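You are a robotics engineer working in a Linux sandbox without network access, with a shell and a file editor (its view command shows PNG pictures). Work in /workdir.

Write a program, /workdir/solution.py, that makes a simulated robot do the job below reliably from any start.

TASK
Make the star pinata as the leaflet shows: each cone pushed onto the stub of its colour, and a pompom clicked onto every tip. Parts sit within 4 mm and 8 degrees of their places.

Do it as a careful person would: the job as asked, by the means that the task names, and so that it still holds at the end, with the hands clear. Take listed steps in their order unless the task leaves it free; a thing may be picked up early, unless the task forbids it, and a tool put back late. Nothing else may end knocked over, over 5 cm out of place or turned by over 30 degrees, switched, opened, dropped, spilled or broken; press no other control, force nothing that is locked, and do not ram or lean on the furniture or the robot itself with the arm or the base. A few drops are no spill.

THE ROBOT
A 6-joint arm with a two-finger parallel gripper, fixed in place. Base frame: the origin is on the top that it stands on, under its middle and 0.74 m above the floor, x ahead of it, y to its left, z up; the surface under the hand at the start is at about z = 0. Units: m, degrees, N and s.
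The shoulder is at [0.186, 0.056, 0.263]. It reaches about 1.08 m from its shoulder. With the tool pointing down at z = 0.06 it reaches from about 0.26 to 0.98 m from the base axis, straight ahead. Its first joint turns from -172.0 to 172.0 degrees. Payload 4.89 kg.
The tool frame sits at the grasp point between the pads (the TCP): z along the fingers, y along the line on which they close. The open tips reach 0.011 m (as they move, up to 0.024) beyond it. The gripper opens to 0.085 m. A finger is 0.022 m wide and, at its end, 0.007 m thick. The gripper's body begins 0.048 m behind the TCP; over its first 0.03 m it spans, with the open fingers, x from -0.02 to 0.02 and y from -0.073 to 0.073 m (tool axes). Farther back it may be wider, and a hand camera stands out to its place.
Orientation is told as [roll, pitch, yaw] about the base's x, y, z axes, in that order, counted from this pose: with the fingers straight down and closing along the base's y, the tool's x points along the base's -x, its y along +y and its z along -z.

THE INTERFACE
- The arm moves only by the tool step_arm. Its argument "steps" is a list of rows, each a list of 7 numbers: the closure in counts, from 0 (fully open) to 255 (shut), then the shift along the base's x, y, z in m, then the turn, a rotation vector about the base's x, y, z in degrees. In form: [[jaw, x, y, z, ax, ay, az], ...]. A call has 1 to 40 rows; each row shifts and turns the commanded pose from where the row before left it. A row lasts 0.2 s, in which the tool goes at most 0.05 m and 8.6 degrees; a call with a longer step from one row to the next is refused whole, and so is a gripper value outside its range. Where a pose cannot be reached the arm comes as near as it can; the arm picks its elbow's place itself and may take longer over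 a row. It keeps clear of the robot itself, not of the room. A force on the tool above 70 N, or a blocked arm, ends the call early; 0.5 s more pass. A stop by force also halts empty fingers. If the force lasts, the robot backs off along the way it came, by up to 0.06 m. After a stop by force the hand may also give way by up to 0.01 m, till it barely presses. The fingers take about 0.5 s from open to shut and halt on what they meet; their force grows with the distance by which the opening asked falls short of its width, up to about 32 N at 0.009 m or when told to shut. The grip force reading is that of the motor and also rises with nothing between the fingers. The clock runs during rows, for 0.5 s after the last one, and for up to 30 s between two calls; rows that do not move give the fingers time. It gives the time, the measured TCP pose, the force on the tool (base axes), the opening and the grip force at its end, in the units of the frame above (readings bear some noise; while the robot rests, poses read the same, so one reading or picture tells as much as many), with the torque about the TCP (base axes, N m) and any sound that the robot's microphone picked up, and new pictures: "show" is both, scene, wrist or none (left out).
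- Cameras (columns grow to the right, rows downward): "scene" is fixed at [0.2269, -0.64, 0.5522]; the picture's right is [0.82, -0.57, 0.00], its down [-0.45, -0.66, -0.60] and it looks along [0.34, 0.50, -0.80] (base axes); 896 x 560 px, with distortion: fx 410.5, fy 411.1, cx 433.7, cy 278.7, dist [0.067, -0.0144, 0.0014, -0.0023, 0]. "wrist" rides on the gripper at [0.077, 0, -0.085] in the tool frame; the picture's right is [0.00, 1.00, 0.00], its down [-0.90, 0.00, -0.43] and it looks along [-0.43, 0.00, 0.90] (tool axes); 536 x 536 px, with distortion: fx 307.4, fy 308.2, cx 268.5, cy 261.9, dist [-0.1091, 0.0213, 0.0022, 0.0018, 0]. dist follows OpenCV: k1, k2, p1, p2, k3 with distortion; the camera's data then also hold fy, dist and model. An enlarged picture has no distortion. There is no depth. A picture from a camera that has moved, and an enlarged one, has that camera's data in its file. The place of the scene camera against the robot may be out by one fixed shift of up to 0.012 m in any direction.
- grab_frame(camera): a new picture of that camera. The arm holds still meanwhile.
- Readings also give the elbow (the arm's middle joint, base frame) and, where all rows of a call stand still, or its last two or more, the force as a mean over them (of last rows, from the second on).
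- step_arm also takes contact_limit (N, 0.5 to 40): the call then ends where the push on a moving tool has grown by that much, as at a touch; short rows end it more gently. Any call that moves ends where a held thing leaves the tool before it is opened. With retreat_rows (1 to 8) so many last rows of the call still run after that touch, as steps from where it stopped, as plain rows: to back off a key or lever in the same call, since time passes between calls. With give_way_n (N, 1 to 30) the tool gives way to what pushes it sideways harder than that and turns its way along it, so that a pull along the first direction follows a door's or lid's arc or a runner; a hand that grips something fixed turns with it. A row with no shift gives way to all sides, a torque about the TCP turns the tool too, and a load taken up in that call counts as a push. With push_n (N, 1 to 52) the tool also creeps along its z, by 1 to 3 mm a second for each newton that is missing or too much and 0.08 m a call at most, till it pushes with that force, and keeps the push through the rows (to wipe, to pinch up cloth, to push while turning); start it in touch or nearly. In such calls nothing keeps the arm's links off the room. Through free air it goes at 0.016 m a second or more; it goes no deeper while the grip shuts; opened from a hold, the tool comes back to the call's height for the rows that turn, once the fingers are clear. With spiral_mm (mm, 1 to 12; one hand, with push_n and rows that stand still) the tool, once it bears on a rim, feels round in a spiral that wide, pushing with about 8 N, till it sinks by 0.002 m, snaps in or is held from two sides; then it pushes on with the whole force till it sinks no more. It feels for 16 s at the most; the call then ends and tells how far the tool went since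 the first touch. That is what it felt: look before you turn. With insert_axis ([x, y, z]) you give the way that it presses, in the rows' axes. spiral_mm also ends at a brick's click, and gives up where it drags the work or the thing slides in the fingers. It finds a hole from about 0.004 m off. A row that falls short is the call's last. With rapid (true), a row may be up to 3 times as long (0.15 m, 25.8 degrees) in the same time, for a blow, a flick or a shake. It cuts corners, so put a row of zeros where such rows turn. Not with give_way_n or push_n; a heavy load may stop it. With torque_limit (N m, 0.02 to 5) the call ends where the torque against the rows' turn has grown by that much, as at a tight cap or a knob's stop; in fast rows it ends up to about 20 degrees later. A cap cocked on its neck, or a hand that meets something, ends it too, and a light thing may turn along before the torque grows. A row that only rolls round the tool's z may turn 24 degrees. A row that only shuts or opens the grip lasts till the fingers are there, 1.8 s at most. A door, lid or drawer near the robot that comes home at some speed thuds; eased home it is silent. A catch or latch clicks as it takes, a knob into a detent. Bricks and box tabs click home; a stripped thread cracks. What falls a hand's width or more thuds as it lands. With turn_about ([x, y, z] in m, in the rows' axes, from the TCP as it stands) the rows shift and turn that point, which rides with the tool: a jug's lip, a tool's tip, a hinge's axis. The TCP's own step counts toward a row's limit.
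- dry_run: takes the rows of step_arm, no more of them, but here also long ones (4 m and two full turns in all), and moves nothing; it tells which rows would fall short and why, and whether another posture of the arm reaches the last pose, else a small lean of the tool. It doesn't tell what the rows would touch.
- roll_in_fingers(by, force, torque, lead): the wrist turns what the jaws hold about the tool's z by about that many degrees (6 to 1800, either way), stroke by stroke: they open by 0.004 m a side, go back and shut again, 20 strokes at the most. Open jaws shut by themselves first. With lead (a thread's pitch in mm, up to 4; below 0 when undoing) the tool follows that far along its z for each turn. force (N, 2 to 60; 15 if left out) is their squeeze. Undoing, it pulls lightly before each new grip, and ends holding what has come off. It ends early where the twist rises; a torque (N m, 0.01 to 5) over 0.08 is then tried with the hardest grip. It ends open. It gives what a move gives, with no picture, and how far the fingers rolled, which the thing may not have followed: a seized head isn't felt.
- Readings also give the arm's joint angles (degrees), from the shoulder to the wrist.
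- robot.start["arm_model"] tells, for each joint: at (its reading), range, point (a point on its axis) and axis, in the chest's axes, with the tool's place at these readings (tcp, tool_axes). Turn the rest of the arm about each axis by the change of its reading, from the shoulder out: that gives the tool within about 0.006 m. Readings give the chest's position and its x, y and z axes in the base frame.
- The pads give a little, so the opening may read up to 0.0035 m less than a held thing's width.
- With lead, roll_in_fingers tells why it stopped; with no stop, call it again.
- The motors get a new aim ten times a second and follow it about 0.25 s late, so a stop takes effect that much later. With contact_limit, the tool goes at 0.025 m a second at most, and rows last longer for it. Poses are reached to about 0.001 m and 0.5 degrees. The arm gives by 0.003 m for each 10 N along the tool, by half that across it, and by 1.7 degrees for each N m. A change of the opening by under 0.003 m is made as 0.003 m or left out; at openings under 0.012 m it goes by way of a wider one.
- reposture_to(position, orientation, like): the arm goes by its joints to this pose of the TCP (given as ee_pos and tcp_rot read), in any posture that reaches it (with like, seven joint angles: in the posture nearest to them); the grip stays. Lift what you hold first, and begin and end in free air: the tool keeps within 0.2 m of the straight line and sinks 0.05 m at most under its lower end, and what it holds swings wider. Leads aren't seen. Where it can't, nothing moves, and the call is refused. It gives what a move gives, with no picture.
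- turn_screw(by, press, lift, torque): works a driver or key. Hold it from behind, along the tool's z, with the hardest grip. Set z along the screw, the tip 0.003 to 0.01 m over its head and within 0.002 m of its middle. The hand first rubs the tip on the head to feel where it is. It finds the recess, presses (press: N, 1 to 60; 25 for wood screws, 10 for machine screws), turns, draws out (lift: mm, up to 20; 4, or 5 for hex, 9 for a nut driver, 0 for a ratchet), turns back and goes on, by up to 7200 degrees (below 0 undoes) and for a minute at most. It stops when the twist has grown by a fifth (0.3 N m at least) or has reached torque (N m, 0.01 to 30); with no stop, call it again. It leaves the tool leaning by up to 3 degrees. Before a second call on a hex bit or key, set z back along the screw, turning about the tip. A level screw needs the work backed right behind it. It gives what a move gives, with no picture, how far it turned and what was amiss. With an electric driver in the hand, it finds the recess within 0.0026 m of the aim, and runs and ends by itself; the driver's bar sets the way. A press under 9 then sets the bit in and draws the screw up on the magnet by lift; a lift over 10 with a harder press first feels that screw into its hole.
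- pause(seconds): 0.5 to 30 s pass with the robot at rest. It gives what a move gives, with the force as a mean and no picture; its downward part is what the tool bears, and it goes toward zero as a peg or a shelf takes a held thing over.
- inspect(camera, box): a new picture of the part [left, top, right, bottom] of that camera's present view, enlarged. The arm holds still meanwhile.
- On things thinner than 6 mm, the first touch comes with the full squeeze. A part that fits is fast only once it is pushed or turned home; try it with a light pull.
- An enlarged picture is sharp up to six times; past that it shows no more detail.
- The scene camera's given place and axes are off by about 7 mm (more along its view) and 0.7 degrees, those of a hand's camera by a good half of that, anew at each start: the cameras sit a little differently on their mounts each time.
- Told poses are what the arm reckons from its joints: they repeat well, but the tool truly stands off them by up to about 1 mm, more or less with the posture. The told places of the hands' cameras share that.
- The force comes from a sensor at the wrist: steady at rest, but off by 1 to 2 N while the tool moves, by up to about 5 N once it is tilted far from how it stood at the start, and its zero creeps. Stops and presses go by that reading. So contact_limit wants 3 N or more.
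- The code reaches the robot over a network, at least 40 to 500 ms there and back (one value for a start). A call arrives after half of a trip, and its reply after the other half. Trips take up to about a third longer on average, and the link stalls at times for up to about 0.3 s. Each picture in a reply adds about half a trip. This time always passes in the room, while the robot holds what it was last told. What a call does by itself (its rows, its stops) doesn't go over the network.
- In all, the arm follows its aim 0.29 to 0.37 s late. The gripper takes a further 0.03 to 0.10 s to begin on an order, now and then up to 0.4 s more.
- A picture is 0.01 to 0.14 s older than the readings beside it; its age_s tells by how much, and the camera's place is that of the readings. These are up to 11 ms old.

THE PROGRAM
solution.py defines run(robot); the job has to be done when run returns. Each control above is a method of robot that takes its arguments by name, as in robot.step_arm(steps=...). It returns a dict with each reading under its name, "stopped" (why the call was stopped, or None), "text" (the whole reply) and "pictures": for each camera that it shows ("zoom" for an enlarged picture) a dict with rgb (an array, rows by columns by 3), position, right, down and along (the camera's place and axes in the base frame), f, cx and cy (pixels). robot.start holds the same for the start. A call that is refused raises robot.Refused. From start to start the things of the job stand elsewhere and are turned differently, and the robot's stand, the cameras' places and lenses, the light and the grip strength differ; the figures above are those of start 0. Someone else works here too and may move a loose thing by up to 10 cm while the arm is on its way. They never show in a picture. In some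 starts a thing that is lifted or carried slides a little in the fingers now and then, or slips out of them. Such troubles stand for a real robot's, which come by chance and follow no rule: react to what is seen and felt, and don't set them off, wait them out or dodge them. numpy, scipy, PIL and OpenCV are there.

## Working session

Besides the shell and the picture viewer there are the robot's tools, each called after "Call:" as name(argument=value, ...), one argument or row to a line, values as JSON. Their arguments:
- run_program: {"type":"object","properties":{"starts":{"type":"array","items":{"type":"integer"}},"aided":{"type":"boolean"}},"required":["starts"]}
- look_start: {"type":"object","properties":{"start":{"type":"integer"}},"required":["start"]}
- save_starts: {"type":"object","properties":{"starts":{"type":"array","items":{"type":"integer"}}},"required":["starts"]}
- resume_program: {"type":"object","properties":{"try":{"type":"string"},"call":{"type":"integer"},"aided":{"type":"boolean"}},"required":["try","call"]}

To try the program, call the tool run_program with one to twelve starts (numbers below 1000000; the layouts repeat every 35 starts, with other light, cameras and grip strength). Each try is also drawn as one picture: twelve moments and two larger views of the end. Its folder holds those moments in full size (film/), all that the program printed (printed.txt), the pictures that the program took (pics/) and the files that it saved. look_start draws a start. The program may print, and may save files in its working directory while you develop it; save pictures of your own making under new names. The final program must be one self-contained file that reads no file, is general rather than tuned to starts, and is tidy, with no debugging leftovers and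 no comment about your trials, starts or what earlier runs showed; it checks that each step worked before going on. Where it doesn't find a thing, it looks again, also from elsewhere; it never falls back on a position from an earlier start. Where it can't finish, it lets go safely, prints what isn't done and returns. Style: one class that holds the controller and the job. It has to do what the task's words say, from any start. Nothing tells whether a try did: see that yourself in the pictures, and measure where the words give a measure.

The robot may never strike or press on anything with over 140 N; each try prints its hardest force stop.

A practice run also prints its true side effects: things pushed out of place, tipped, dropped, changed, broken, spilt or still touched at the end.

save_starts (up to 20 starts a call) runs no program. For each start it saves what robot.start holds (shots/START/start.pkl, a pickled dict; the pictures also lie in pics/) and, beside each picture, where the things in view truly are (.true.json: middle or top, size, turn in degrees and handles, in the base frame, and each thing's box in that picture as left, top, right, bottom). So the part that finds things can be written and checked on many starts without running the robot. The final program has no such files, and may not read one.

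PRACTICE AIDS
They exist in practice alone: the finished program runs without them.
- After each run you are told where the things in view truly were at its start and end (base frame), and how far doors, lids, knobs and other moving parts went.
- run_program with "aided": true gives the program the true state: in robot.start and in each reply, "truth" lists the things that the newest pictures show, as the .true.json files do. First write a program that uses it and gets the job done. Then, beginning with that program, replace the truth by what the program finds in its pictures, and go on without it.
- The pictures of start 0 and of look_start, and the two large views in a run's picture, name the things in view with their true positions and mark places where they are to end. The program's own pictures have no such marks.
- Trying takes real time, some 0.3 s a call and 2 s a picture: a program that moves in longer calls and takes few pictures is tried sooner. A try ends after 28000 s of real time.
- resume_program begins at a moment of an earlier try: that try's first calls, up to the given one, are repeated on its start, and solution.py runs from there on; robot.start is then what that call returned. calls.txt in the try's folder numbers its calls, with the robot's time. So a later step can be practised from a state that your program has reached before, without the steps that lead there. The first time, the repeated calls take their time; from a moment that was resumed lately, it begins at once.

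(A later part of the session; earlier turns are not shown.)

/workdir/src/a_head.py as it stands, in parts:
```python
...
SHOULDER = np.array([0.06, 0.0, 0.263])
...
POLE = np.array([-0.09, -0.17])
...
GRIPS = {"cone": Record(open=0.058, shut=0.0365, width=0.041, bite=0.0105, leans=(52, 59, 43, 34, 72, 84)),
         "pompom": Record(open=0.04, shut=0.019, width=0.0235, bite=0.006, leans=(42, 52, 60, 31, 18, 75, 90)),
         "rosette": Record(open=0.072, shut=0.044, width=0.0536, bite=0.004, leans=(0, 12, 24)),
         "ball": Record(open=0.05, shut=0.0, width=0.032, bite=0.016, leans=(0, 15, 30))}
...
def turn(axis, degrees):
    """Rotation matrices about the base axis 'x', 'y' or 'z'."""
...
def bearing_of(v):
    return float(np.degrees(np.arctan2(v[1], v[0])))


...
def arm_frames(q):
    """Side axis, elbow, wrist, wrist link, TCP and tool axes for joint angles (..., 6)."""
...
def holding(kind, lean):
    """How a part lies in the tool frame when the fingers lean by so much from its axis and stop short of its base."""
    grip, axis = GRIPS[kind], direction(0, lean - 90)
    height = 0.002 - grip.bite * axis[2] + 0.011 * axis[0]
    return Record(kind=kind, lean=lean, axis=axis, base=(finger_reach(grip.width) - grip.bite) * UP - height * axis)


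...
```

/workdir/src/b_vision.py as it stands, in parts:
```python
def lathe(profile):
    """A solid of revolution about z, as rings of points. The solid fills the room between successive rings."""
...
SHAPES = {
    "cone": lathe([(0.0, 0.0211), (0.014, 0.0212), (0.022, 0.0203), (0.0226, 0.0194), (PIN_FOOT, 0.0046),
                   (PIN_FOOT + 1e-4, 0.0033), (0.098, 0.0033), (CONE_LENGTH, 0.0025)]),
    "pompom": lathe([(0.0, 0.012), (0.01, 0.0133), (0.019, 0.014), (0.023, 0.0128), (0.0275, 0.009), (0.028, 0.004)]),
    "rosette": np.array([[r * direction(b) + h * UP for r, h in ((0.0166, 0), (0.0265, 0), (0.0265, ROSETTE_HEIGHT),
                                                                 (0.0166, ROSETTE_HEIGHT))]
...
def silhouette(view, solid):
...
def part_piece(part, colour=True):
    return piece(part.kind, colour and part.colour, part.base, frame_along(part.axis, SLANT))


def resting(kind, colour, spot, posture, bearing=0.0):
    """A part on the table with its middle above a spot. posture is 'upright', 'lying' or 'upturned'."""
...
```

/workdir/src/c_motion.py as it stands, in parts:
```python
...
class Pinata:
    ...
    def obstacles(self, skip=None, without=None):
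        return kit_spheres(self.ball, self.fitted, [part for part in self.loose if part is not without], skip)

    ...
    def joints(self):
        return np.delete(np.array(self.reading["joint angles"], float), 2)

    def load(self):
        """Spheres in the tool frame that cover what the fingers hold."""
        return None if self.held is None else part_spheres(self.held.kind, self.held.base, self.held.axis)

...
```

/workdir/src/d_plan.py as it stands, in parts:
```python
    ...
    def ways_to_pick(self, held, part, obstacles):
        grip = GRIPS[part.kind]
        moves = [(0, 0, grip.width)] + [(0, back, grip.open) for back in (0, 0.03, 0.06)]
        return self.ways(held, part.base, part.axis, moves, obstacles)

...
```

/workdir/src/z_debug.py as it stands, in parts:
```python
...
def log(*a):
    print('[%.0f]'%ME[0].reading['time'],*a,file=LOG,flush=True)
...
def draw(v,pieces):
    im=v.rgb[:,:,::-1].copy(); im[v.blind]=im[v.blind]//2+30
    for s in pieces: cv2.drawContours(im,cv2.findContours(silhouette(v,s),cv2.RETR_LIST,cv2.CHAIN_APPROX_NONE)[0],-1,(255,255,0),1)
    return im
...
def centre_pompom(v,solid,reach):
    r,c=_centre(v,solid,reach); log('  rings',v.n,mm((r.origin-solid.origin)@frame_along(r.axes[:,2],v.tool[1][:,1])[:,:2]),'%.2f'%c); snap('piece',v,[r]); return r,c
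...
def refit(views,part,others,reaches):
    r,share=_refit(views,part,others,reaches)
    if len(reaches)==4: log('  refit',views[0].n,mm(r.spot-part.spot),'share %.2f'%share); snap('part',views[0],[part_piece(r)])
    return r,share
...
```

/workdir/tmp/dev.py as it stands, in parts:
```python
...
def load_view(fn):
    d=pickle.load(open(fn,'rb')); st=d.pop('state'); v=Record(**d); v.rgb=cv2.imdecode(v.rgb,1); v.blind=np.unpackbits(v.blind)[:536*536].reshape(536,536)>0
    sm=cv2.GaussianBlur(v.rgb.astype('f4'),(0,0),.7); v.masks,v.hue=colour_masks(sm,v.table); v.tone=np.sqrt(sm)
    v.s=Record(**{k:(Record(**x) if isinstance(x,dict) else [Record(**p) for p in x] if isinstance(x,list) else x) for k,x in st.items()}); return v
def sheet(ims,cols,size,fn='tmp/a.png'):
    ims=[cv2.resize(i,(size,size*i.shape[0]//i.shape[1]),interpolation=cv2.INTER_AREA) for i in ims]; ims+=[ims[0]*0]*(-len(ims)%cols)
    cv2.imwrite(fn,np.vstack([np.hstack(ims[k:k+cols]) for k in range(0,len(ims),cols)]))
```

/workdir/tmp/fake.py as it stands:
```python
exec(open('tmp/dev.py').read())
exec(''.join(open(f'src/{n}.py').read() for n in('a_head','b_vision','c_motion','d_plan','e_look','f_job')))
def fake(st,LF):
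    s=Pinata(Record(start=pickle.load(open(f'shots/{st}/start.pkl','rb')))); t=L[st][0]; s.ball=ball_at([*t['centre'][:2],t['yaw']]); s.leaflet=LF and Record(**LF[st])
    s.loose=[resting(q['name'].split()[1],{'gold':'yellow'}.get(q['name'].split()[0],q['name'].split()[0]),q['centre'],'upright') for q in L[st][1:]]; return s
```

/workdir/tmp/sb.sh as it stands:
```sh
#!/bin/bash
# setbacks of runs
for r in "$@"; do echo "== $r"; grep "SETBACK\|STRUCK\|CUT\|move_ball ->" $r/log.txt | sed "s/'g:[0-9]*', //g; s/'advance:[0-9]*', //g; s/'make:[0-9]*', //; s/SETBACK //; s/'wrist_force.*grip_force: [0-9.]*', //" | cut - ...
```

```bash
cd /workdir && tmp/sb.sh runs/024_* | cut -c1-170 | head -120
```

```text
== runs/024_start0
[61] there is no free way for the arm ['survey:1149', 'go_and_look:1090', 'travel:951']
[131] there is no free way for the arm ['survey:1149', 'go_and_look:1090', 'travel:951']
[241] move_ball -> (True, [610.2, -289.9], 177)
[245] move_ball -> (False, [610.1, -290.8], 177)
[321] move_ball -> (False, [610.3, -290.7], 177)
[395] the cone does not go on ['fetch:1527', 'fit:1375']
[412] the cone has turned in the fingers ['fit:1361']
[472] move_ball -> (False, [611.3, -291.5], 177)
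[553] move_ball -> (False, [610.8, -290.9], 177)
[727] move_ball -> (True, [611.6, -311.0], 177)
[818] no rosette can be reached ['fetch:1521', 'choose:1484']
[835] no rosette can be reached ['fetch:1521', 'choose:1484']
[1490] there is no spot to set the pompom down ['fetch:1525', 'set_down:1291']
[1497] there is no room for the hand ['fit:1357', 'best_way:1004']
[1501] there is no room for the hand ['fit:1357', 'best_way:1004']
[1506] there is no room for the hand ['fit:1357', 'best_way:1004']
== runs/024_start1
[108] move_ball -> (True, [503.6, -462.3], 335)
[174] the cone does not go on ['fetch:1527', 'fit:1375']
[492] move_ball -> (True, [504.0, -462.6], 344)
[769] the ball is not where it was ['fetch:1527', 'fit:1358', 'measure_seat:1332']
[1499] STRUCK OFF {('pompom', 'orange')}
[1523] the pompom does not lie in the fingers as it should ['fetch:1522', 'pick:1245', 'measure_held:1268']
[1554] the pompom does not lie in the fingers as it should ['fetch:1522', 'pick:1245', 'measure_held:1268']
[1560] CUT stopped in row 16: the force on the tool changed by as much as was asked; the commanded pose now lies on the row's line, as far along as th
[1586] the pompom does not lie in the fingers as it should ['fetch:1522', 'pick:1245', 'measure_held:1268']
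[1625] the pompom does not lie in the fingers as it should ['fetch:1522', 'pick:1245', 'measure_held:1268']
[1666] the pompom does not lie in the fingers as it should ['fetch:1522', 'pick:1245', 'measure_held:1268']
[1706] the fingers have missed the pompom ['fetch:1522', 'pick:1237']
[1741] the pompom does not lie in the fingers as it should ['fetch:1522', 'pick:1245', 'measure_held:1268']
[1779] the pompom does not lie in the fingers as it should ['fetch:1522', 'pick:1245', 'measure_held:1268']
[1817] the fingers have missed the pompom ['fetch:1522', 'pick:1237']
[1852] the pompom does not lie in the fingers as it should ['fetch:1522', 'pick:1245', 'measure_held:1268']
== runs/024_start2
[1020] CUT stopped in row 16: the force on the tool changed by as much as was asked; the commanded pose now lies on the row's line, as far along as th
== runs/024_start3
[632] the ball is not where it was ['fetch:1527', 'fit:1358', 'measure_seat:1332']
== runs/024_start4
[100] move_ball -> (True, [376.8, -455.5], 3)
[165] the cone does not go on ['fetch:1527', 'fit:1375']
[300] the cone does not go on ['fetch:1527', 'fit:1375']
[317] the cone has turned in the fingers ['fit:1361']
[1341] there is no spot to set the pompom down ['fetch:1525', 'set_down:1291']
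[1349] there is no room for the hand ['fit:1357', 'best_way:1004']
[1353] there is no room for the hand ['fit:1357', 'best_way:1004']
[1357] there is no room for the hand ['fit:1357', 'best_way:1004']
== runs/024_start6
[110] move_ball -> (True, [431.1, -290.5], 49)
[245] the cone does not go on ['fetch:1527', 'fit:1375']
[752] the ball is not where it was ['fetch:1527', 'fit:1358', 'measure_seat:1332']
[781] the ball is not where it was ['fit:1358', 'measure_seat:1332']
[1358] CUT stopped in row 16: the force on the tool changed by as much as was asked; the commanded pose now lies on the row's line, as far along as th
```

```bash
cd /workdir && awk '/^\[(72|73|80|81|82|83|84|85|86)[0-9]\]/' runs/024_start0/log.txt | cut -c1-150; cat tmp/dev.py | head -40; cat tmp/sh2.py
```

```text
[727] move_ball -> (True, [611.6, -311.0], 177)
[727] ---- call 441 fitted 5 clicked 0
[732] look_at_ball -> (86, [611.0, -310.6], 177.1, 9)
[736] pick ('cone', 'orange', 'upright', [457.2, -373.8], 52)
[801] ---- call 494 fitted 6 clicked 0
[806] look_at_ball -> (94, [610.8, -310.4], 177.1, 8)
[806] survey [('rosette', 'yellow')]
[818] SETBACK no rosette can be reached ['advance:1602', 'advance:1509', 'fetch:1521', 'choose:1484']
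[818] ---- call 508 fitted 6 clicked 0
[823] look_at_ball -> (99, [610.9, -310.2], 177.0, 8)
[823] survey [('rosette', 'yellow')]
[835] SETBACK no rosette can be reached ['advance:1602', 'advance:1509', 'fetch:1521', 'choose:1484']
[835] ---- call 522 fitted 6 clicked 0
[840] look_at_ball -> (104, [610.8, -310.2], 177.1, 8)
[840] survey [('rosette', 'yellow')]
[862] pick ('rosette', 'yellow', 'upright', [572.3, -531.7], 0)
[865]   refit 110 [-2.6, -0.4] share 0.66
import pickle,glob,sys,time,numpy as np,cv2
np.set_printoptions(suppress=True,precision=4,linewidth=170)
L=pickle.load(open('/workdir/tmp/layouts.pkl','rb'))
def proj(p,X):
    A=np.c_[p['right'],p['down'],p['along']]; d=(np.array(X,float).reshape(-1,3)-p['position'])@A
    K=np.array([[p['f'],0,p['cx']],[0,p.get('fy',p['f']),p['cy']],[0,0,1]])
    u=cv2.projectPoints(d,np.zeros(3),np.zeros(3),K,np.array(p.get('dist',[0]*5),float))[0][:,0]
    u[(d[:,2]<0.01)|(np.abs(d[:,:2]).max(1)>1.2*d[:,2])]=-99; return u
def raw_view(p):
    rgb=p['rgb']; f=p['f']; c=np.array([p['cx'],p['cy']])
    if 'dist' in p:
        K=np.array([[p['f'],0,p['cx']],[0,p['fy'],p['cy']],[0,0,1]]); f=0.92*f; N=np.array([[f,0,c[0]],[0,f,c[1]],[0,0,1]])
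        rgb=cv2.undistort(rgb,K,np.array(p['dist'],float),None,N)
    return Record(rgb=rgb,f=f,centre=c,eye=np.array(p['position']),axes=np.c_[p['right'],p['down'],p['along']])
def truth_pieces(T):
    out=[]
    for t in T:
        c=np.array(t['centre']); n=t['name'].split()
        if n[-1]=='ball':
            c[2]=BALL_HEIGHT; A=turn('z',t['yaw']); out+=[piece('sphere',None,c,A),piece('foot','foot',c,A),piece('top stub','pink stub',c,A)]+[piece('side stub',k+' stub',c,A@frame_along(direction(b,STUB_RISE))) for k,b in STUB_BEARING.items()]
        elif len(n)>1: out.append(piece(n[1],n[0],c*[1,1,0],np.eye(3)))
    return out
def tool_of(r): return np.array(r['ee_pos']),Rotation.from_euler('xyz',r['tcp_rot'],degrees=True).as_matrix()@TOOL_DOWN
def balance(st): return TABLE_TINT*130
def full_view(p,r,bal=None,margin=None):
    v=raw_view(p); v.tool=tool_of(r); v.told=(v.eye,v.axes)
    v.blind=hidden_by_hand(v,r['gripper_width'],margin or (0.006 if 'dist' in p else 0.0015))|(v.rgb.max(-1)==0)*('dist' in p)
    sm=cv2.GaussianBlur(v.rgb.astype('f4'),(0,0),.7); v.table=table_colour(v.rgb,v.blind,TABLE_TINT*130 if bal is None else bal); v.masks,v.hue=colour_masks(sm,v.table); v.tone=np.sqrt(sm); return v
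def draw(v,pieces,k=1):
    im=cv2.resize(v.rgb[:,:,::-1],None,fx=k,fy=k,interpolation=cv2.INTER_CUBIC); w=Record(**vars(v)); w.rgb=im; w.f=v.f*k; w.centre=(v.centre+.5)*k-.5
    for s in pieces: cv2.drawContours(im,cv2.findContours(silhouette(w,s),cv2.RETR_LIST,cv2.CHAIN_APPROX_NONE)[0],-1,(255,255,0),1)
    return im
def load_view(fn):
    d=pickle.load(open(fn,'rb')); st=d.pop('state'); v=Record(**d); v.rgb=cv2.imdecode(v.rgb,1); v.blind=np.unpackbits(v.blind)[:536*536].reshape(536,536)>0
    sm=cv2.GaussianBlur(v.rgb.astype('f4'),(0,0),.7); v.masks,v.hue=colour_masks(sm,v.table); v.tone=np.sqrt(sm)
    v.s=Record(**{k:(Record(**x) if isinstance(x,dict) else [Record(**p) for p in x] if isinstance(x,list) else x) for k,x in st.items()}); return v
def sheet(ims,cols,size,fn='tmp/a.png'):
    ims=[cv2.resize(i,(size,size*i.shape[0]//i.shape[1]),interpolation=cv2.INTER_AREA) for i in ims]; ims+=[ims[0]*0]*(-len(ims)%cols)
    cv2.imwrite(fn,np.vstack([np.hstack(ims[k:k+cols]) for k in range(0,len(ims),cols)]))
import sys,glob; exec(open('/workdir/tmp/dev.py').read())
cols,size=int(sys.argv[1]),int(sys.argv[2]); ims=[]
for a in sys.argv[3:]:
    if '_' in a: run=a.replace('_','_start'); continue
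    raw=a.endswith('r'); n=a.rstrip('r')
    f=[] if raw else glob.glob(f'/workdir/runs/{run}/v{int(n):03d}_*.jpg'); ims.append(cv2.imread(f[0]) if f else cv2.imdecode(pickle.load(open(f'/workdir/runs/{run}/v{int(n):03d}.pkl','rb'))['rgb'],1)[:,:,::-1].copy()); cv2.putText(ims[-1],run[9:]+':'+n,(5,25),0,.8,(0,255,255),2)
sheet(ims,cols,size,'/workdir/tmp/a.png')
```

```bash
cd /workdir && python tmp/sh2.py 4 400 024_0 93 95 96 97 100 101 102 108
```

```text
(no output)
```

View /workdir/tmp/a.png

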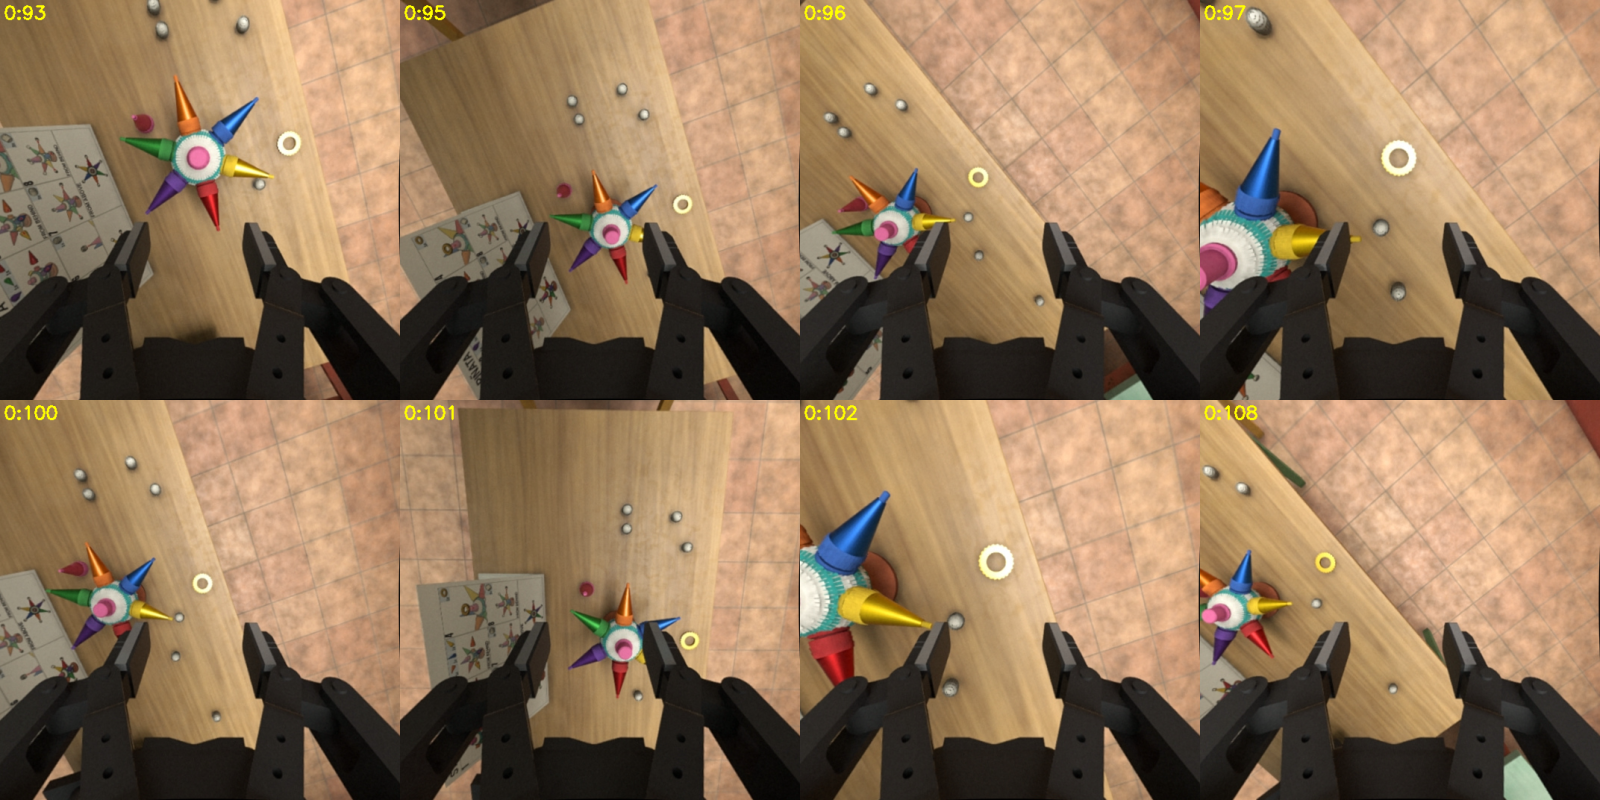

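```bash
cd /workdir && cat > tmp/t1.py <<'E'
exec(open('tmp/fake.py').read())
for n in (93,97,102,96):
    v=load_view(f'runs/024_start0/v{n:03d}.pkl'); p=resting('rosette','yellow',(0.5697,-0.5321),'upright'); m=silhouette(v,part_piece(p))>0
    m=cv2.erode(m.astype('u1'),np.ones((3,3),'u1'))>0
    px=v.rgb[m]; hsv=cv2.cvtColor((px/v.table).astype('f4')[None],cv2.COLOR_RGB2HSV)[0]
    print(n,v.table,np.percentile(px,[10,50,90],0).tolist(),np.percentile(hsv,[10,50,90],0).round(2).tolist(),{k:round(x[m].mean(),2) for k,x in v.masks.items() if x[m].mean()>.1})
E
python tmp/t1.py
cat > tmp/t2.py <<'E'
exec(open('tmp/fake.py').read())
LF=pickle.load(open('tmp/leaflets.pkl','rb')); s=fake(21,LF); s.loose=[]; s.ball=None
for kind in ('cone','pompom'):
  for post in ('upright','lying'):
    p=resting(kind,'white',(0.5,0.1),post,30)
    print(kind,post,{lean:round(1e3*s.ways_to_pick(holding(kind,lean),p,s.obstacles()).gaps.max(),1) for lean in sorted(GRIPS[kind].leans)})
E
python tmp/t2.py
```

```text
93 [196. 159. 120.] [[214.0, 199.0, 156.0], [254.0, 254.0, 233.0], [255.0, 255.0, 246.0]] [[192.67, 0.18, 1.32], [212.1, 0.34, 1.94], [215.78, 0.37, 2.05]] {'white': np.float64(0.91), 'paper': np.float64(0.91)}
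97 [202. 162. 125.] [[252.0, 251.0, 204.0], [255.0, 255.0, 233.0], [255.0, 255.0, 253.0]] [[195.7, 0.24, 1.63], [209.72, 0.33, 1.86], [215.7, 0.38, 2.02]] {'white': np.float64(0.92), 'paper': np.float64(0.92)}
102 [209. 168. 129.] [[252.0, 252.0, 187.0], [255.0, 255.0, 236.0], [255.0, 255.0, 254.80000000000007]] [[172.28, 0.2, 1.52], [211.47, 0.34, 1.83], [216.39, 0.38, 1.98]] {'yellow': np.float64(0.16), 'white': np.float64(0.75), 'paper': np.float64(0.75)}
96 [198. 157. 120.] [[248.8, 240.0, 135.0], [255.0, 254.0, 165.0], [255.0, 255.0, 204.20000000000002]] [[102.34, 0.2, 1.53], [142.0, 0.22, 1.62], [191.82, 0.28, 1.7]] {'yellow': np.float64(0.77)}
cone upright {34: np.float64(-73.4), 43: np.float64(-74.3), 52: np.float64(-74.0), 59: np.float64(-73.9), 72: np.float64(-79.8), 84: np.float64(-91.8)}
cone lying {34: np.float64(-85.5), 43: np.float64(-82.5), 52: np.float64(-84.4), 59: np.float64(-83.7), 72: np.float64(-82.0), 84: np.float64(-78.9)}
pompom upright {18: np.float64(-80.7), 31: np.float64(-82.1), 42: np.float64(-80.7), 52: np.float64(-81.4), 60: np.float64(-82.0), 75: np.float64(-83.6), 90: np.float64(-91.5)}
pompom lying {18: np.float64(-90.1), 31: np.float64(-89.0), 42: np.float64(-89.0), 52: np.float64(-88.1), 60: np.float64(-85.7), 75: np.float64(-84.0), 90: np.float64(-84.4)}
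```

```bash
cd /workdir && sed -i 's/s.ball=None/s.ball=None; s.leaflet.foot=np.array([-3.,-3,0])/' tmp/t2.py && python tmp/t2.py | sed 's/np.float64//g'
```

```text
cone upright {34: (47.5), 43: (42.5), 52: (26.8), 59: (12.0), 72: (-16.7), 84: (-43.1)}
cone lying {34: (-45.3), 43: (-30.0), 52: (-8.1), 59: (9.0), 72: (40.0), 84: (53.9)}
pompom upright {18: (59.6), 31: (53.1), 42: (45.1), 52: (27.8), 60: (10.6), 75: (-22.9), 90: (-56.0)}
pompom lying {18: (-39.1), 31: (-23.5), 42: (-1.6), 52: (23.2), 60: (42.3), 75: (62.0), 90: (66.9)}
```

```bash
cd /workdir && cat > tmp/map2.py <<'E'
exec(open('tmp/fake.py').read())
LF=pickle.load(open('tmp/leaflets.pkl','rb')); ims=[]
for st in map(int,sys.argv[1:]):
    s=fake(st,LF); im=np.full((500,500,3),255,'u1'); P=lambda p:(int(250-p[1]*260),int(330-p[0]*260))
    cv2.circle(im,P(SHOULDER),int(.22*260),(0,0,255)); cv2.circle(im,P(POLE),10,(0,0,0),-1); cv2.circle(im,P(s.ball.centre),int(.056*260),(255,0,0),2)
    for p in s.loose: cv2.circle(im,P(p.spot),4,(0,150,0) if p.kind=='cone' else (150,150,150),-1)
    A=turn('z',s.leaflet.bearing); c=[s.leaflet.foot+A@v for v in ((-.21,0,0),(.21,0,0),(.21,.1485,0),(-.21,.1485,0))]
    cv2.polylines(im,[np.array([P(x) for x in c])],True,(0,0,0)); cv2.line(im,P(c[2]),P(c[3]),(0,0,255),2)
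    side,elbow,wrist,link,tcp,axes=arm_frames(s.joints); h=SHOULDER+.14*side; cv2.circle(im,P(h),int(.08*260),(200,0,200)); cv2.line(im,P(SHOULDER),P(tcp),(200,0,200))
    e=np.linspace(c[2],c[3],50); d=np.linalg.norm((e-SHOULDER)[:,:2],axis=1)
    cv2.putText(im,'%d d=%.3f b=%.0f q1=%.0f'%(st,d.min(),bearing_of(e[d.argmin()]-SHOULDER),s.joints[0]),(5,20),0,.7,(0,0,0),2); ims.append(im)
sheet(ims,3,500)
for st in range(35):
    l=Record(**LF[st]); A=turn('z',l.bearing); e=np.linspace(l.foot+A@(.21,.1485,0),l.foot+A@(-.21,.1485,0),50); d=np.linalg.norm((e-SHOULDER)[:,:2],axis=1); print(st,round(d.min(),2),end=' | ')
E
python tmp/map2.py 5 9 13 26 33 0
```

```text
0 0.23 | 1 0.38 | Traceback (most recent call last):
  File "/workdir/tmp/map2.py", line 14, in <module>
    l=Record(**LF[st]); A=turn('z',l.bearing); e=np.linspace(l.foot+A@(.21,.1485,0),l.foot+A@(-.21,.1485,0),50); d=np.linalg.norm((e-SHOULDER)[:,:2],axis=1); print(st,round(d.min(),2),end=' | ')
TypeError: types.SimpleNamespace() argument after ** must be a mapping, not NoneType
```

View /workdir/tmp/a.png

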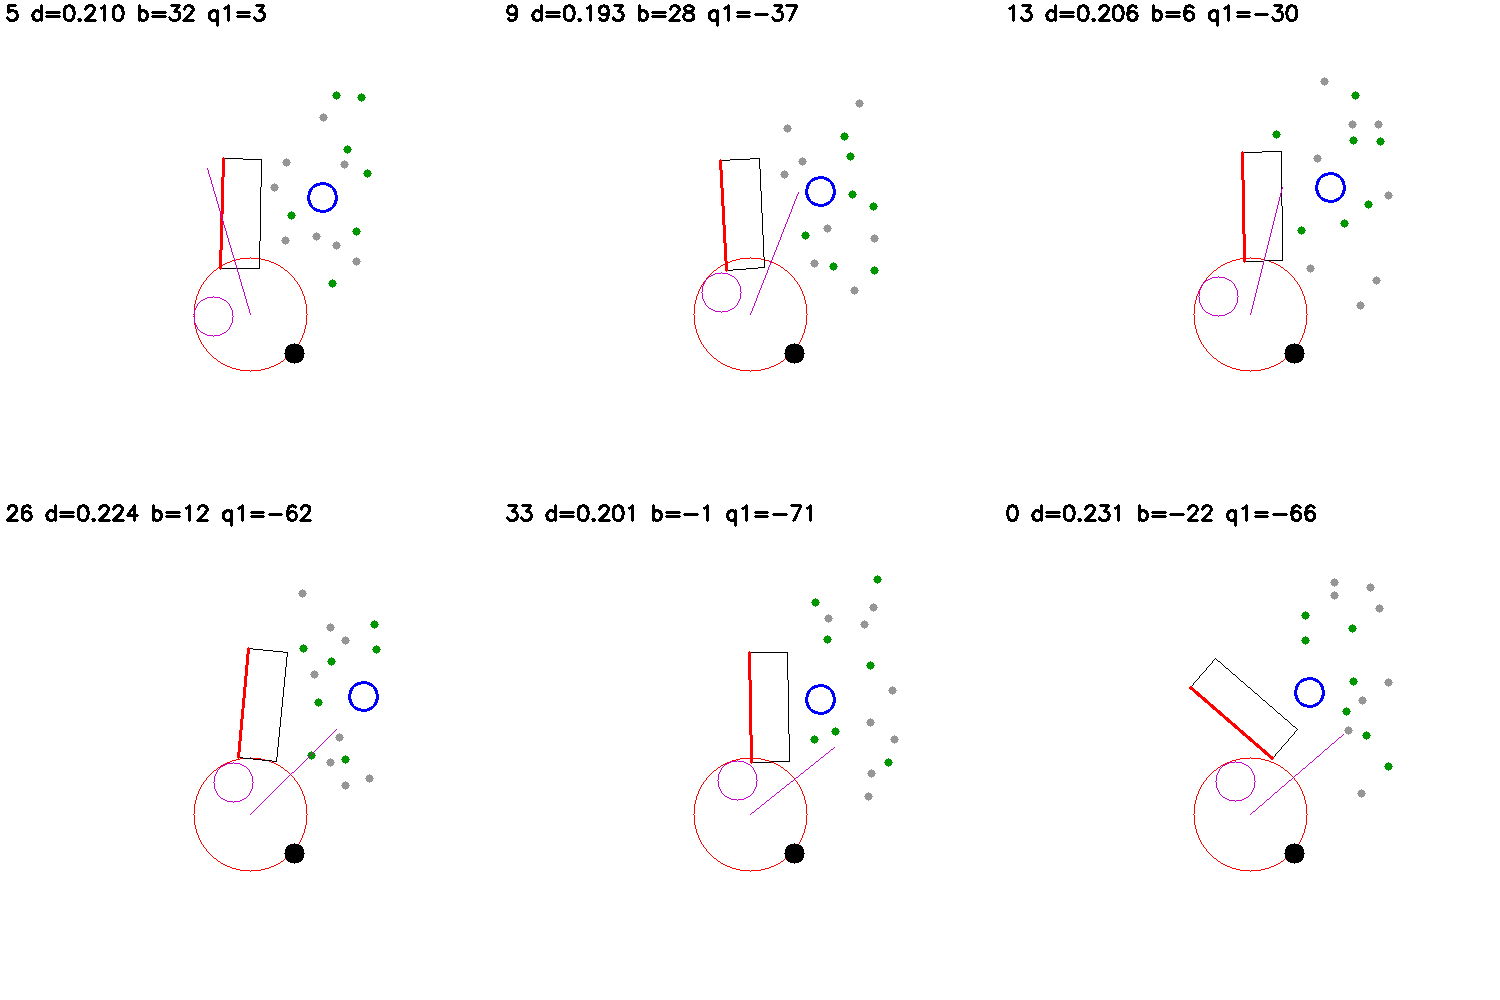

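```bash
cd /workdir && cat > tmp/t3.py <<'E'
exec(open('tmp/dev.py').read())
ims=[pickle.load(open(f'shots/{st}/start.pkl','rb'))['pictures']['scene']['rgb'][:,:,::-1].copy() for st in (5,9,13,33)]
sheet(ims,2,800)
E
python tmp/t3.py
```

```text
(no output)
```

View /workdir/tmp/a.png

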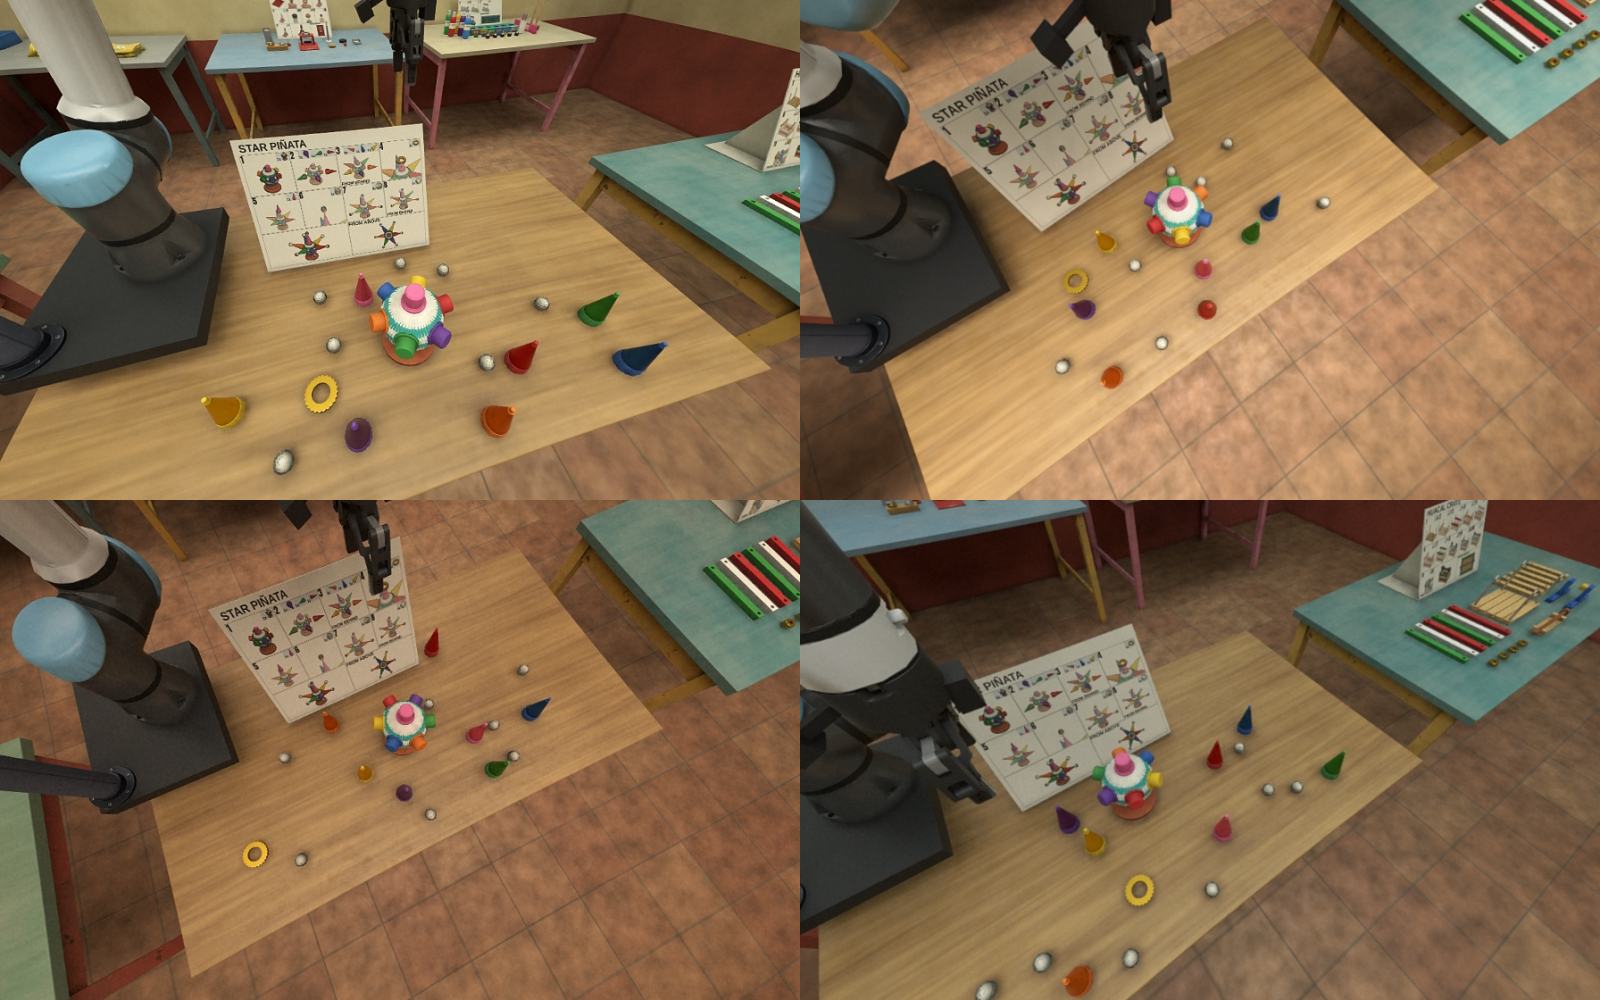

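```bash
cd /workdir && awk '/^\[(149|15[0-9])[0-9]\]/' runs/024_start1/log.txt | cut -c1-130 | head -40; python tmp/sh2.py 4 400 024_1 167r 168r 169r 170r 174r 175r 180r 181r
```

```text
[1490] heard thud
[1492] ---- call 1033 fitted 15 clicked 6
[1499] look_at_ball -> (165, [497.9, -458.9], 342.4, 0)
[1499] STRUCK OFF {('pompom', 'orange')}
[1499] survey [('pompom', 'white')]
[1508] pick ('pompom', 'white', 'upright', [342.5, -408.0], 52)
[1517]   refit 168 [0.2, -3.1] share 0.48
[1523]   rings 169 [-2.1, 0.8] 0.07
[1523] SETBACK the pompom does not lie in the fingers as it should ['fetch:1522', 'g:1609', 'pick:1245', 'measure_held:1268']
[1523] ---- call 1053 fitted 14 clicked 6
[1523] set_down ()
[1539] look_at_ball -> (171, [497.4, -458.9], 342.3, 1)
[1543] pick ('pompom', 'white', 'upright', [314.6, -462.4], 42)
[1547]   refit 173 [-0.3, -2.8] share 0.51
[1554]   rings 174 [-1.4, 2.7] 0.07
[1554] SETBACK the pompom does not lie in the fingers as it should ['fetch:1522', 'g:1609', 'pick:1245', 'measure_held:1268']
[1554] ---- call 1074 fitted 14 clicked 6
[1554] set_down ()
[1560] CUT stopped in row 16: the force on the tool changed by as much as was asked; the commanded pose now lies on the row's line
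[1570] look_at_ball -> (176, [498.0, -458.6], 342.4, 1)
[1574] pick ('pompom', 'white', 'upright', [308.3, -474.3], 42)
[1578]   refit 178 [-0.6, -2.5] share 0.50
[1586]   rings 179 [-1.8, 2.8] 0.07
[1586] SETBACK the pompom does not lie in the fingers as it should ['fetch:1522', 'g:1609', 'pick:1245', 'measure_held:1268']
[1586] ---- call 1096 fitted 14 clicked 6
[1586] set_down ()
```

View /workdir/tmp/a.png

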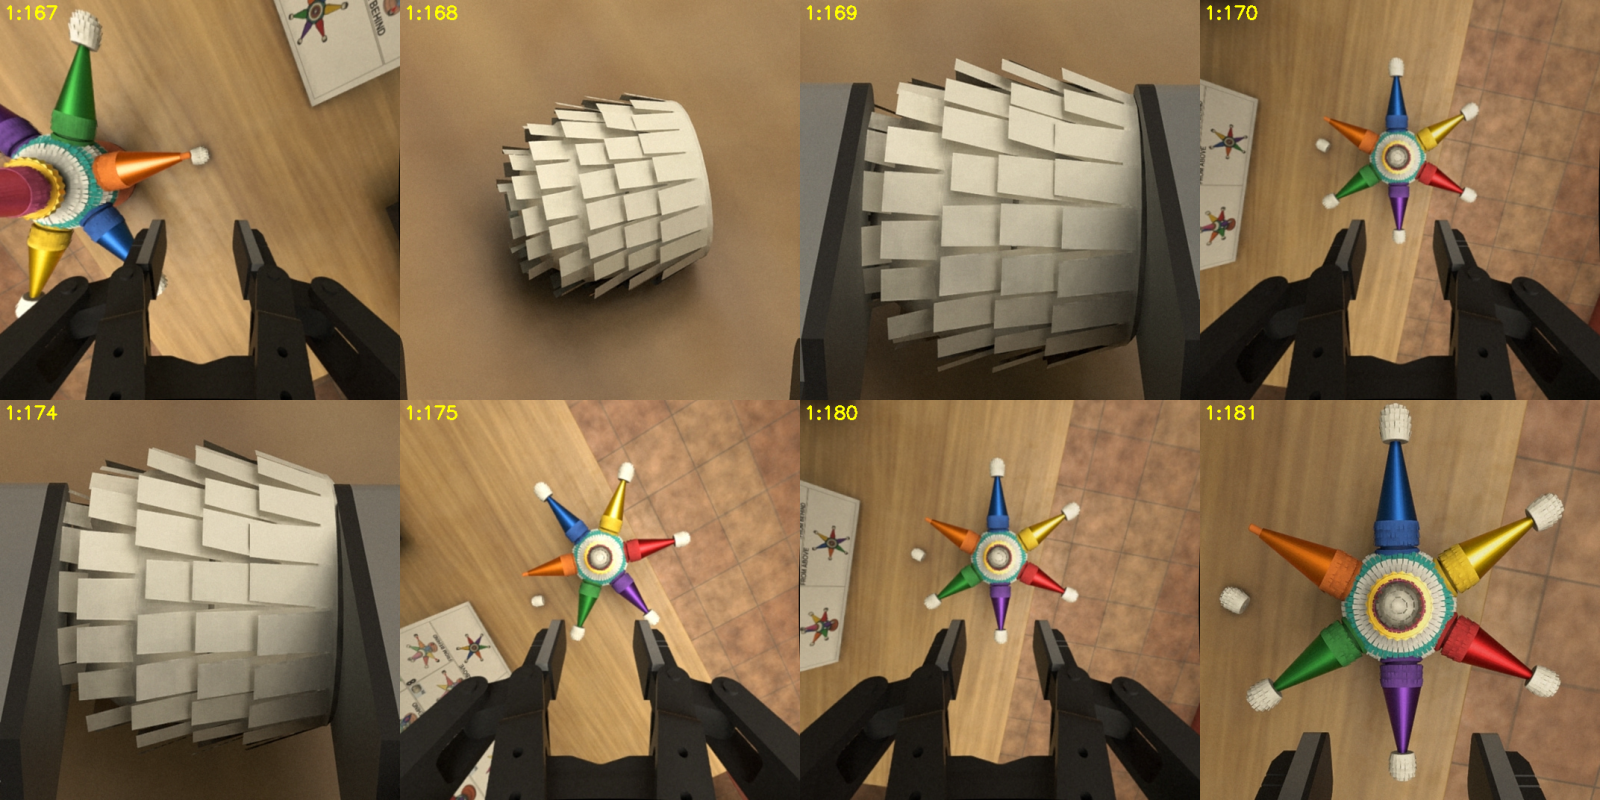

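```bash
cd /workdir && cat > tmp/t_lie.py <<'E'
exec(open('tmp/fake.py').read()); import re
if len(sys.argv)>2: SHAPES['pompom']=lathe(eval(sys.argv[2]))
ims=[]; U=[]
for run in sorted(glob.glob(sys.argv[1])):
    txt=open(run+'/log.txt').read()
    for m in re.finditer(r"pick \('pompom', 'white', '(\w+)', \[(.*?), (.*?)\], (\d+)\)\n.*?refit (\d+) \[(.*?), (.*?)\] share (.*)",txt):
        n=int(m[5]); v=load_view(f'{run}/v{n:03d}.pkl'); spot=np.array([float(m[2]),float(m[3])])/1e3
        p,sh=refit([v],resting('pompom','white',spot,'upright'),[],(0.008,0.004,0.002,0.0015)); c=centre_pompom(v,part_piece(p),0.003)[1]
        lying=run.endswith('start1') and n>=168
        if not lying and len(U)%5: U.append((sh,c)); continue
        t=time.time(); R=[refit([v],resting('pompom','white',p.spot,'lying',b),[],(0.005,0.003,0.002,0.0015)) for b in range(0,360,45)]
        print(run[-7:],n,'LYING' if lying else 'up','%.2f %.2f'%(sh,c),' '.join('%d:%.2f'%(q.bearing%360,s) for q,s in R),'%.1fs'%(time.time()-t))
        if lying: q=max(R,key=lambda r:r[1])[0]; ims.append(draw(v,[part_piece(q)]))
        else: U.append((sh,c))
print(np.percentile(U,[0,5,25,50],0).T.round(2))
if ims: sheet(ims[:8],4,300)
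E
python tmp/t_lie.py 'runs/024_*' '[(0,.0118),(.007,.0136),(.012,.0142),(.018,.0142),(.0225,.0127),(.0265,.0093),(.028,.0045)]'
```

```text
_start0 126 up 0.90 0.35 2:0.66 44:0.62 86:0.67 108:0.55 180:0.59 220:0.54 273:0.68 295:0.66 0.1s
_start0 176 up 0.84 0.36 352:0.62 51:0.53 72:0.64 141:0.68 170:0.69 228:0.65 264:0.50 326:0.55 0.1s
_start1 119 up 0.81 0.38 14:0.58 37:0.65 89:0.72 120:0.58 179:0.68 205:0.60 268:0.68 294:0.53 0.1s
_start1 168 LYING 0.50 0.09 346:0.58 49:0.47 78:0.51 160:0.72 161:0.73 230:0.47 261:0.38 331:0.59 0.1s
_start1 173 LYING 0.57 0.12 348:0.55 41:0.50 75:0.55 157:0.75 158:0.73 235:0.45 266:0.41 337:0.59 0.1s
_start1 178 LYING 0.55 0.11 348:0.53 41:0.49 74:0.56 158:0.71 158:0.73 235:0.46 267:0.39 337:0.58 0.1s
_start1 184 LYING 0.53 0.11 346:0.59 46:0.50 76:0.53 158:0.75 158:0.76 237:0.47 255:0.47 337:0.61 0.1s
_start1 190 LYING 0.53 0.11 349:0.64 45:0.43 77:0.53 159:0.76 160:0.76 237:0.52 256:0.47 338:0.61 0.1s
_start1 196 LYING 0.55 0.11 350:0.59 51:0.44 84:0.57 166:0.64 170:0.70 235:0.49 264:0.49 340:0.57 0.1s
_start1 201 LYING 0.56 0.11 344:0.62 46:0.50 75:0.52 156:0.78 156:0.77 236:0.46 254:0.47 337:0.61 0.1s
_start1 207 LYING 0.55 0.11 347:0.62 46:0.49 76:0.58 158:0.76 158:0.75 237:0.47 255:0.46 339:0.58 0.1s
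_start1 213 LYING 0.70 0.11 342:0.55 49:0.40 77:0.53 159:0.79 159:0.78 228:0.48 259:0.51 341:0.57 0.1s
_start1 218 LYING 0.50 0.11 353:0.53 49:0.45 79:0.60 162:0.68 163:0.73 235:0.47 258:0.49 342:0.60 0.1s
_start2 85 up 0.88 0.37 11:0.64 43:0.65 87:0.62 137:0.63 182:0.74 218:0.59 274:0.61 294:0.62 0.1s
_start2 120 up 0.85 0.36 0:0.71 45:0.67 88:0.66 138:0.67 181:0.70 219:0.61 265:0.64 336:0.63 0.1s
_start2 165 up 0.95 0.41 10:0.76 36:0.69 90:0.77 117:0.74 176:0.65 227:0.51 277:0.67 296:0.70 0.1s
_start3 128 up 0.89 0.33 340:0.70 51:0.60 82:0.59 149:0.66 167:0.71 234:0.69 267:0.72 315:0.59 0.1s
_start4 125 up 0.93 0.32 13:0.67 37:0.65 90:0.60 120:0.58 185:0.62 211:0.54 276:0.56 296:0.64 0.1s
_start4 177 up 0.91 0.38 358:0.62 50:0.77 75:0.66 137:0.59 190:0.54 229:0.74 256:0.62 322:0.62 0.1s
_start6 144 up 0.86 0.37 9:0.76 40:0.72 90:0.64 140:0.67 180:0.73 216:0.67 268:0.51 311:0.54 0.1s
[[0.67 0.78 0.84 0.87]
 [0.32 0.32 0.35 0.36]]
```

View /workdir/tmp/a.png

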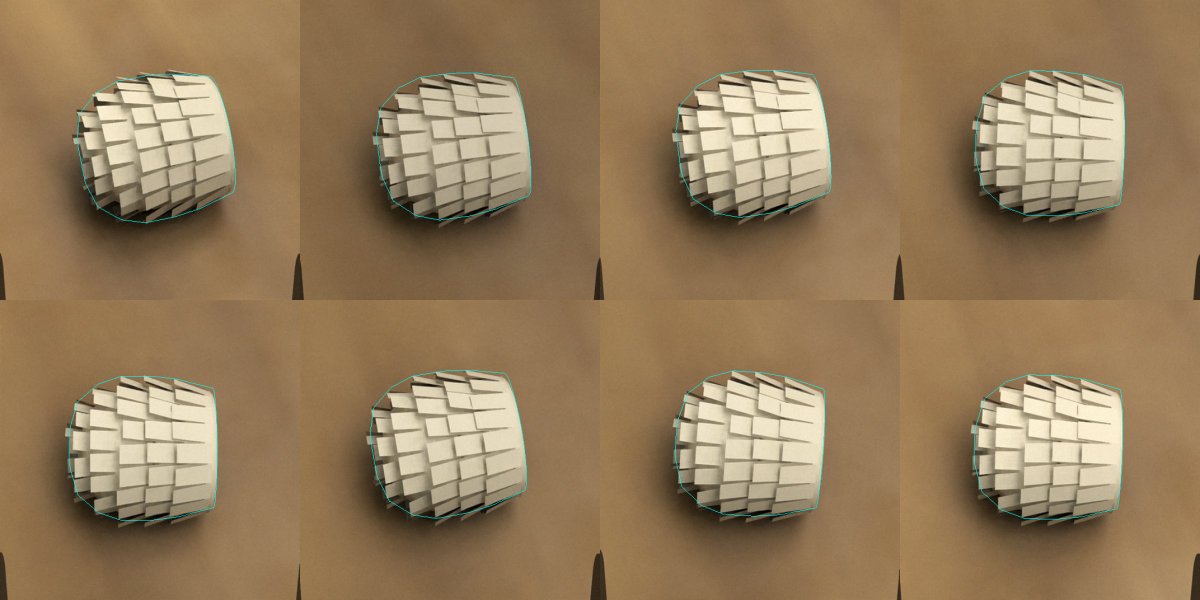

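```bash
cd /workdir && python - <<'E'
import re,glob,numpy as np
from collections import defaultdict
D=defaultdict(list)
for run in sorted(glob.glob('runs/024_*')):
    kind=None
    for l in open(run+'/log.txt'):
        m=re.search(r"fit \('(\w+)', '(\w+)'",l)
        if m: kind=m[1]+('T' if m[2]=='pink' else '')
        m=re.search(r"slide (.*?)/(.*?) end\(h,v\) \[.*?\] ?(.*)",l)
        if m:
            last=m[3].split()[-1].split(':')[1].split('(')[0] if m[3].strip() else '-'
            D[kind].append('%.1f:%s'%(float(m[1])-float(m[2]),last))
for k,v in D.items(): print(k,' '.join(v))
E
grep -h -B1 "does not go on" runs/024_*/log.txt | grep slide | cut -c1-330
```

```text
cone -0.4:2.9 -7.8:3.8 0.5:4.2 -0.2:2.8 0.4:3.3 0.0:2.7 -0.3:4.0 -17.5:2.5 -0.7:2.5 -0.7:3.0 -0.4:3.9 1.4:4.0 0.1:4.0 0.8:2.6 0.4:2.5 -0.1:3.2 0.4:3.3 -0.5:3.1 0.0:2.4 -0.6:3.3 0.5:3.7 0.3:3.1 -0.5:3.7 1.0:3.3 -0.5:4.8 1.1:4.8 -17.6:2.4 -1.2:2.5 -6.1:2.3 -0.9:3.0 -0.4:2.7 0.7:4.0 -0.4:3.1 0.7:4.2 -0.6:3.4 -19.4:3.6 2.0:4.5 0.3:2.9 -0.3:3.1 0.3:4.6 0.4:3.7
rosetteT 0.2:5.0 -0.1:4.6 -0.7:5.4 -0.5:4.2 -0.7:5.1 -0.6:4.4
coneT -0.4:5.4 0.1:5.0 0.4:5.3 -0.3:4.9 -0.1:5.6 0.8:7.8
pompomT 0.3:5.3 0.2:4.7 1.5:5.6 -0.5:4.9 -0.1:4.8 -1.2:5.5
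pompom -2.5:4.2 -1.1:2.4 -1.1:3.4 0.1:3.7 0.5:3.9 -1.0:3.7 0.5:2.7 0.1:3.1 0.2:4.0 1.6:4.0 0.7:3.4 -5.8:4.2 -4.9:3.6 -4.2:3.6 -2.3:4.9 0.1:4.3 0.8:3.2 1.0:3.8 0.0:4.2 -0.1:3.2 -0.5:2.9 -0.5:3.3 -0.9:3.0 0.0:2.9 0.4:4.1 0.8:3.4 2.4:3.6 1.3:2.7 -1.1:2.9 -0.6:3.1 -0.5:2.4 0.6:4.0 1.1:3.2 1.8:3.8 -0.6:4.2 -2.3:2.5 0.7:3.2 -0.3:3.1 1.6:5.0
[392]   slide 12.2/20.0 end(h,v) [0.2, -2.1] 2(0.0,-0.6):1.6(-0.1,-1.2) 3(-0.2,0.4):1.4(0.2,-2.3) 4(0.2,-0.5):4.1(0.0,-0.6) 4(0.2,-0.5):3.9(0.1,-0.7) 5(-0.2,-1.9):1.4(1.0,-1.7) 5(0.6,-1.0):1.5(-0.2,-2.0) 7(0.6,-1.6):-0.1(1.1,0.7) 8(0.2,-1.6):1.2(0.9,-1.6) 11(0.9,-2.3):2.8(-1.9,0.8) 12(0.4,-2.1):3.7(-0.0,-0.7) 12(0.2,-2.1):3.8(-0
[172]   slide 2.5/20.0 end(h,v) [0.1, -1.2] 1(-0.0,-0.3):2.9(-0.0,-0.9) 2(0.2,0.0):2.5(0.4,-1.1) 1(0.2,-0.5):1.8(0.1,-1.5) 2(0.3,-0.3):3.0(0.4,-0.7) 2(0.2,-0.3):2.6(0.1,-1.1) 2(0.1,-1.2):2.5(-0.1,-0.9)
[163]   slide 2.4/20.0 end(h,v) [-0.9, -1.8] 1(-0.3,-0.2):2.7(-0.7,-1.6) 1(-0.4,-0.2):2.4(-1.1,-1.3) 1(-0.4,-0.5):0.2(-0.9,-1.0) 1(-0.9,-0.4):2.4(-0.3,-1.1) 2(-0.1,-1.4):1.0(-1.5,-0.2) 2(-0.9,-1.8):2.4(-0.1,-1.8) 2(-0.9,-1.8):2.4(0.2,-1.6)
[297]   slide 13.9/20.0 end(h,v) [0.0, -1.2] 1(-0.4,-0.4):-0.4(-0.1,-1.6) 2(0.1,0.1):-0.6(-0.3,-1.3) 3(-0.3,-0.6):-0.2(1.6,-0.4) 5(0.5,-0.8):-0.3(-0.7,-1.3) 6(0.1,-1.2):0.3(0.9,0.8) 11(0.0,-1.0):0.2(-1.0,-1.2) 11(0.3,-1.2):-0.1(-0.7,0.8) 13(0.3,-1.2):2.0(-0.8,-0.0) 13(0.2,-1.1):4.3(-0.6,-0.2) 13(0.2,-1.2):3.2(0.7,0.1) 13(0.0,-1.
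[243]   slide 0.6/20.0 end(h,v) [-0.0, 1.0] 0(0.1,0.5):2.1(-0.6,0.1) 0(-0.1,0.4):5.3(0.4,2.0) 0(-0.2,0.3):4.8(-0.0,1.8) 1(0.2,0.4):3.2(-1.1,-0.4) 1(0.3,0.5):3.1(-1.0,-0.3) 1(-0.0,1.0):3.6(-0.1,-0.5)
```

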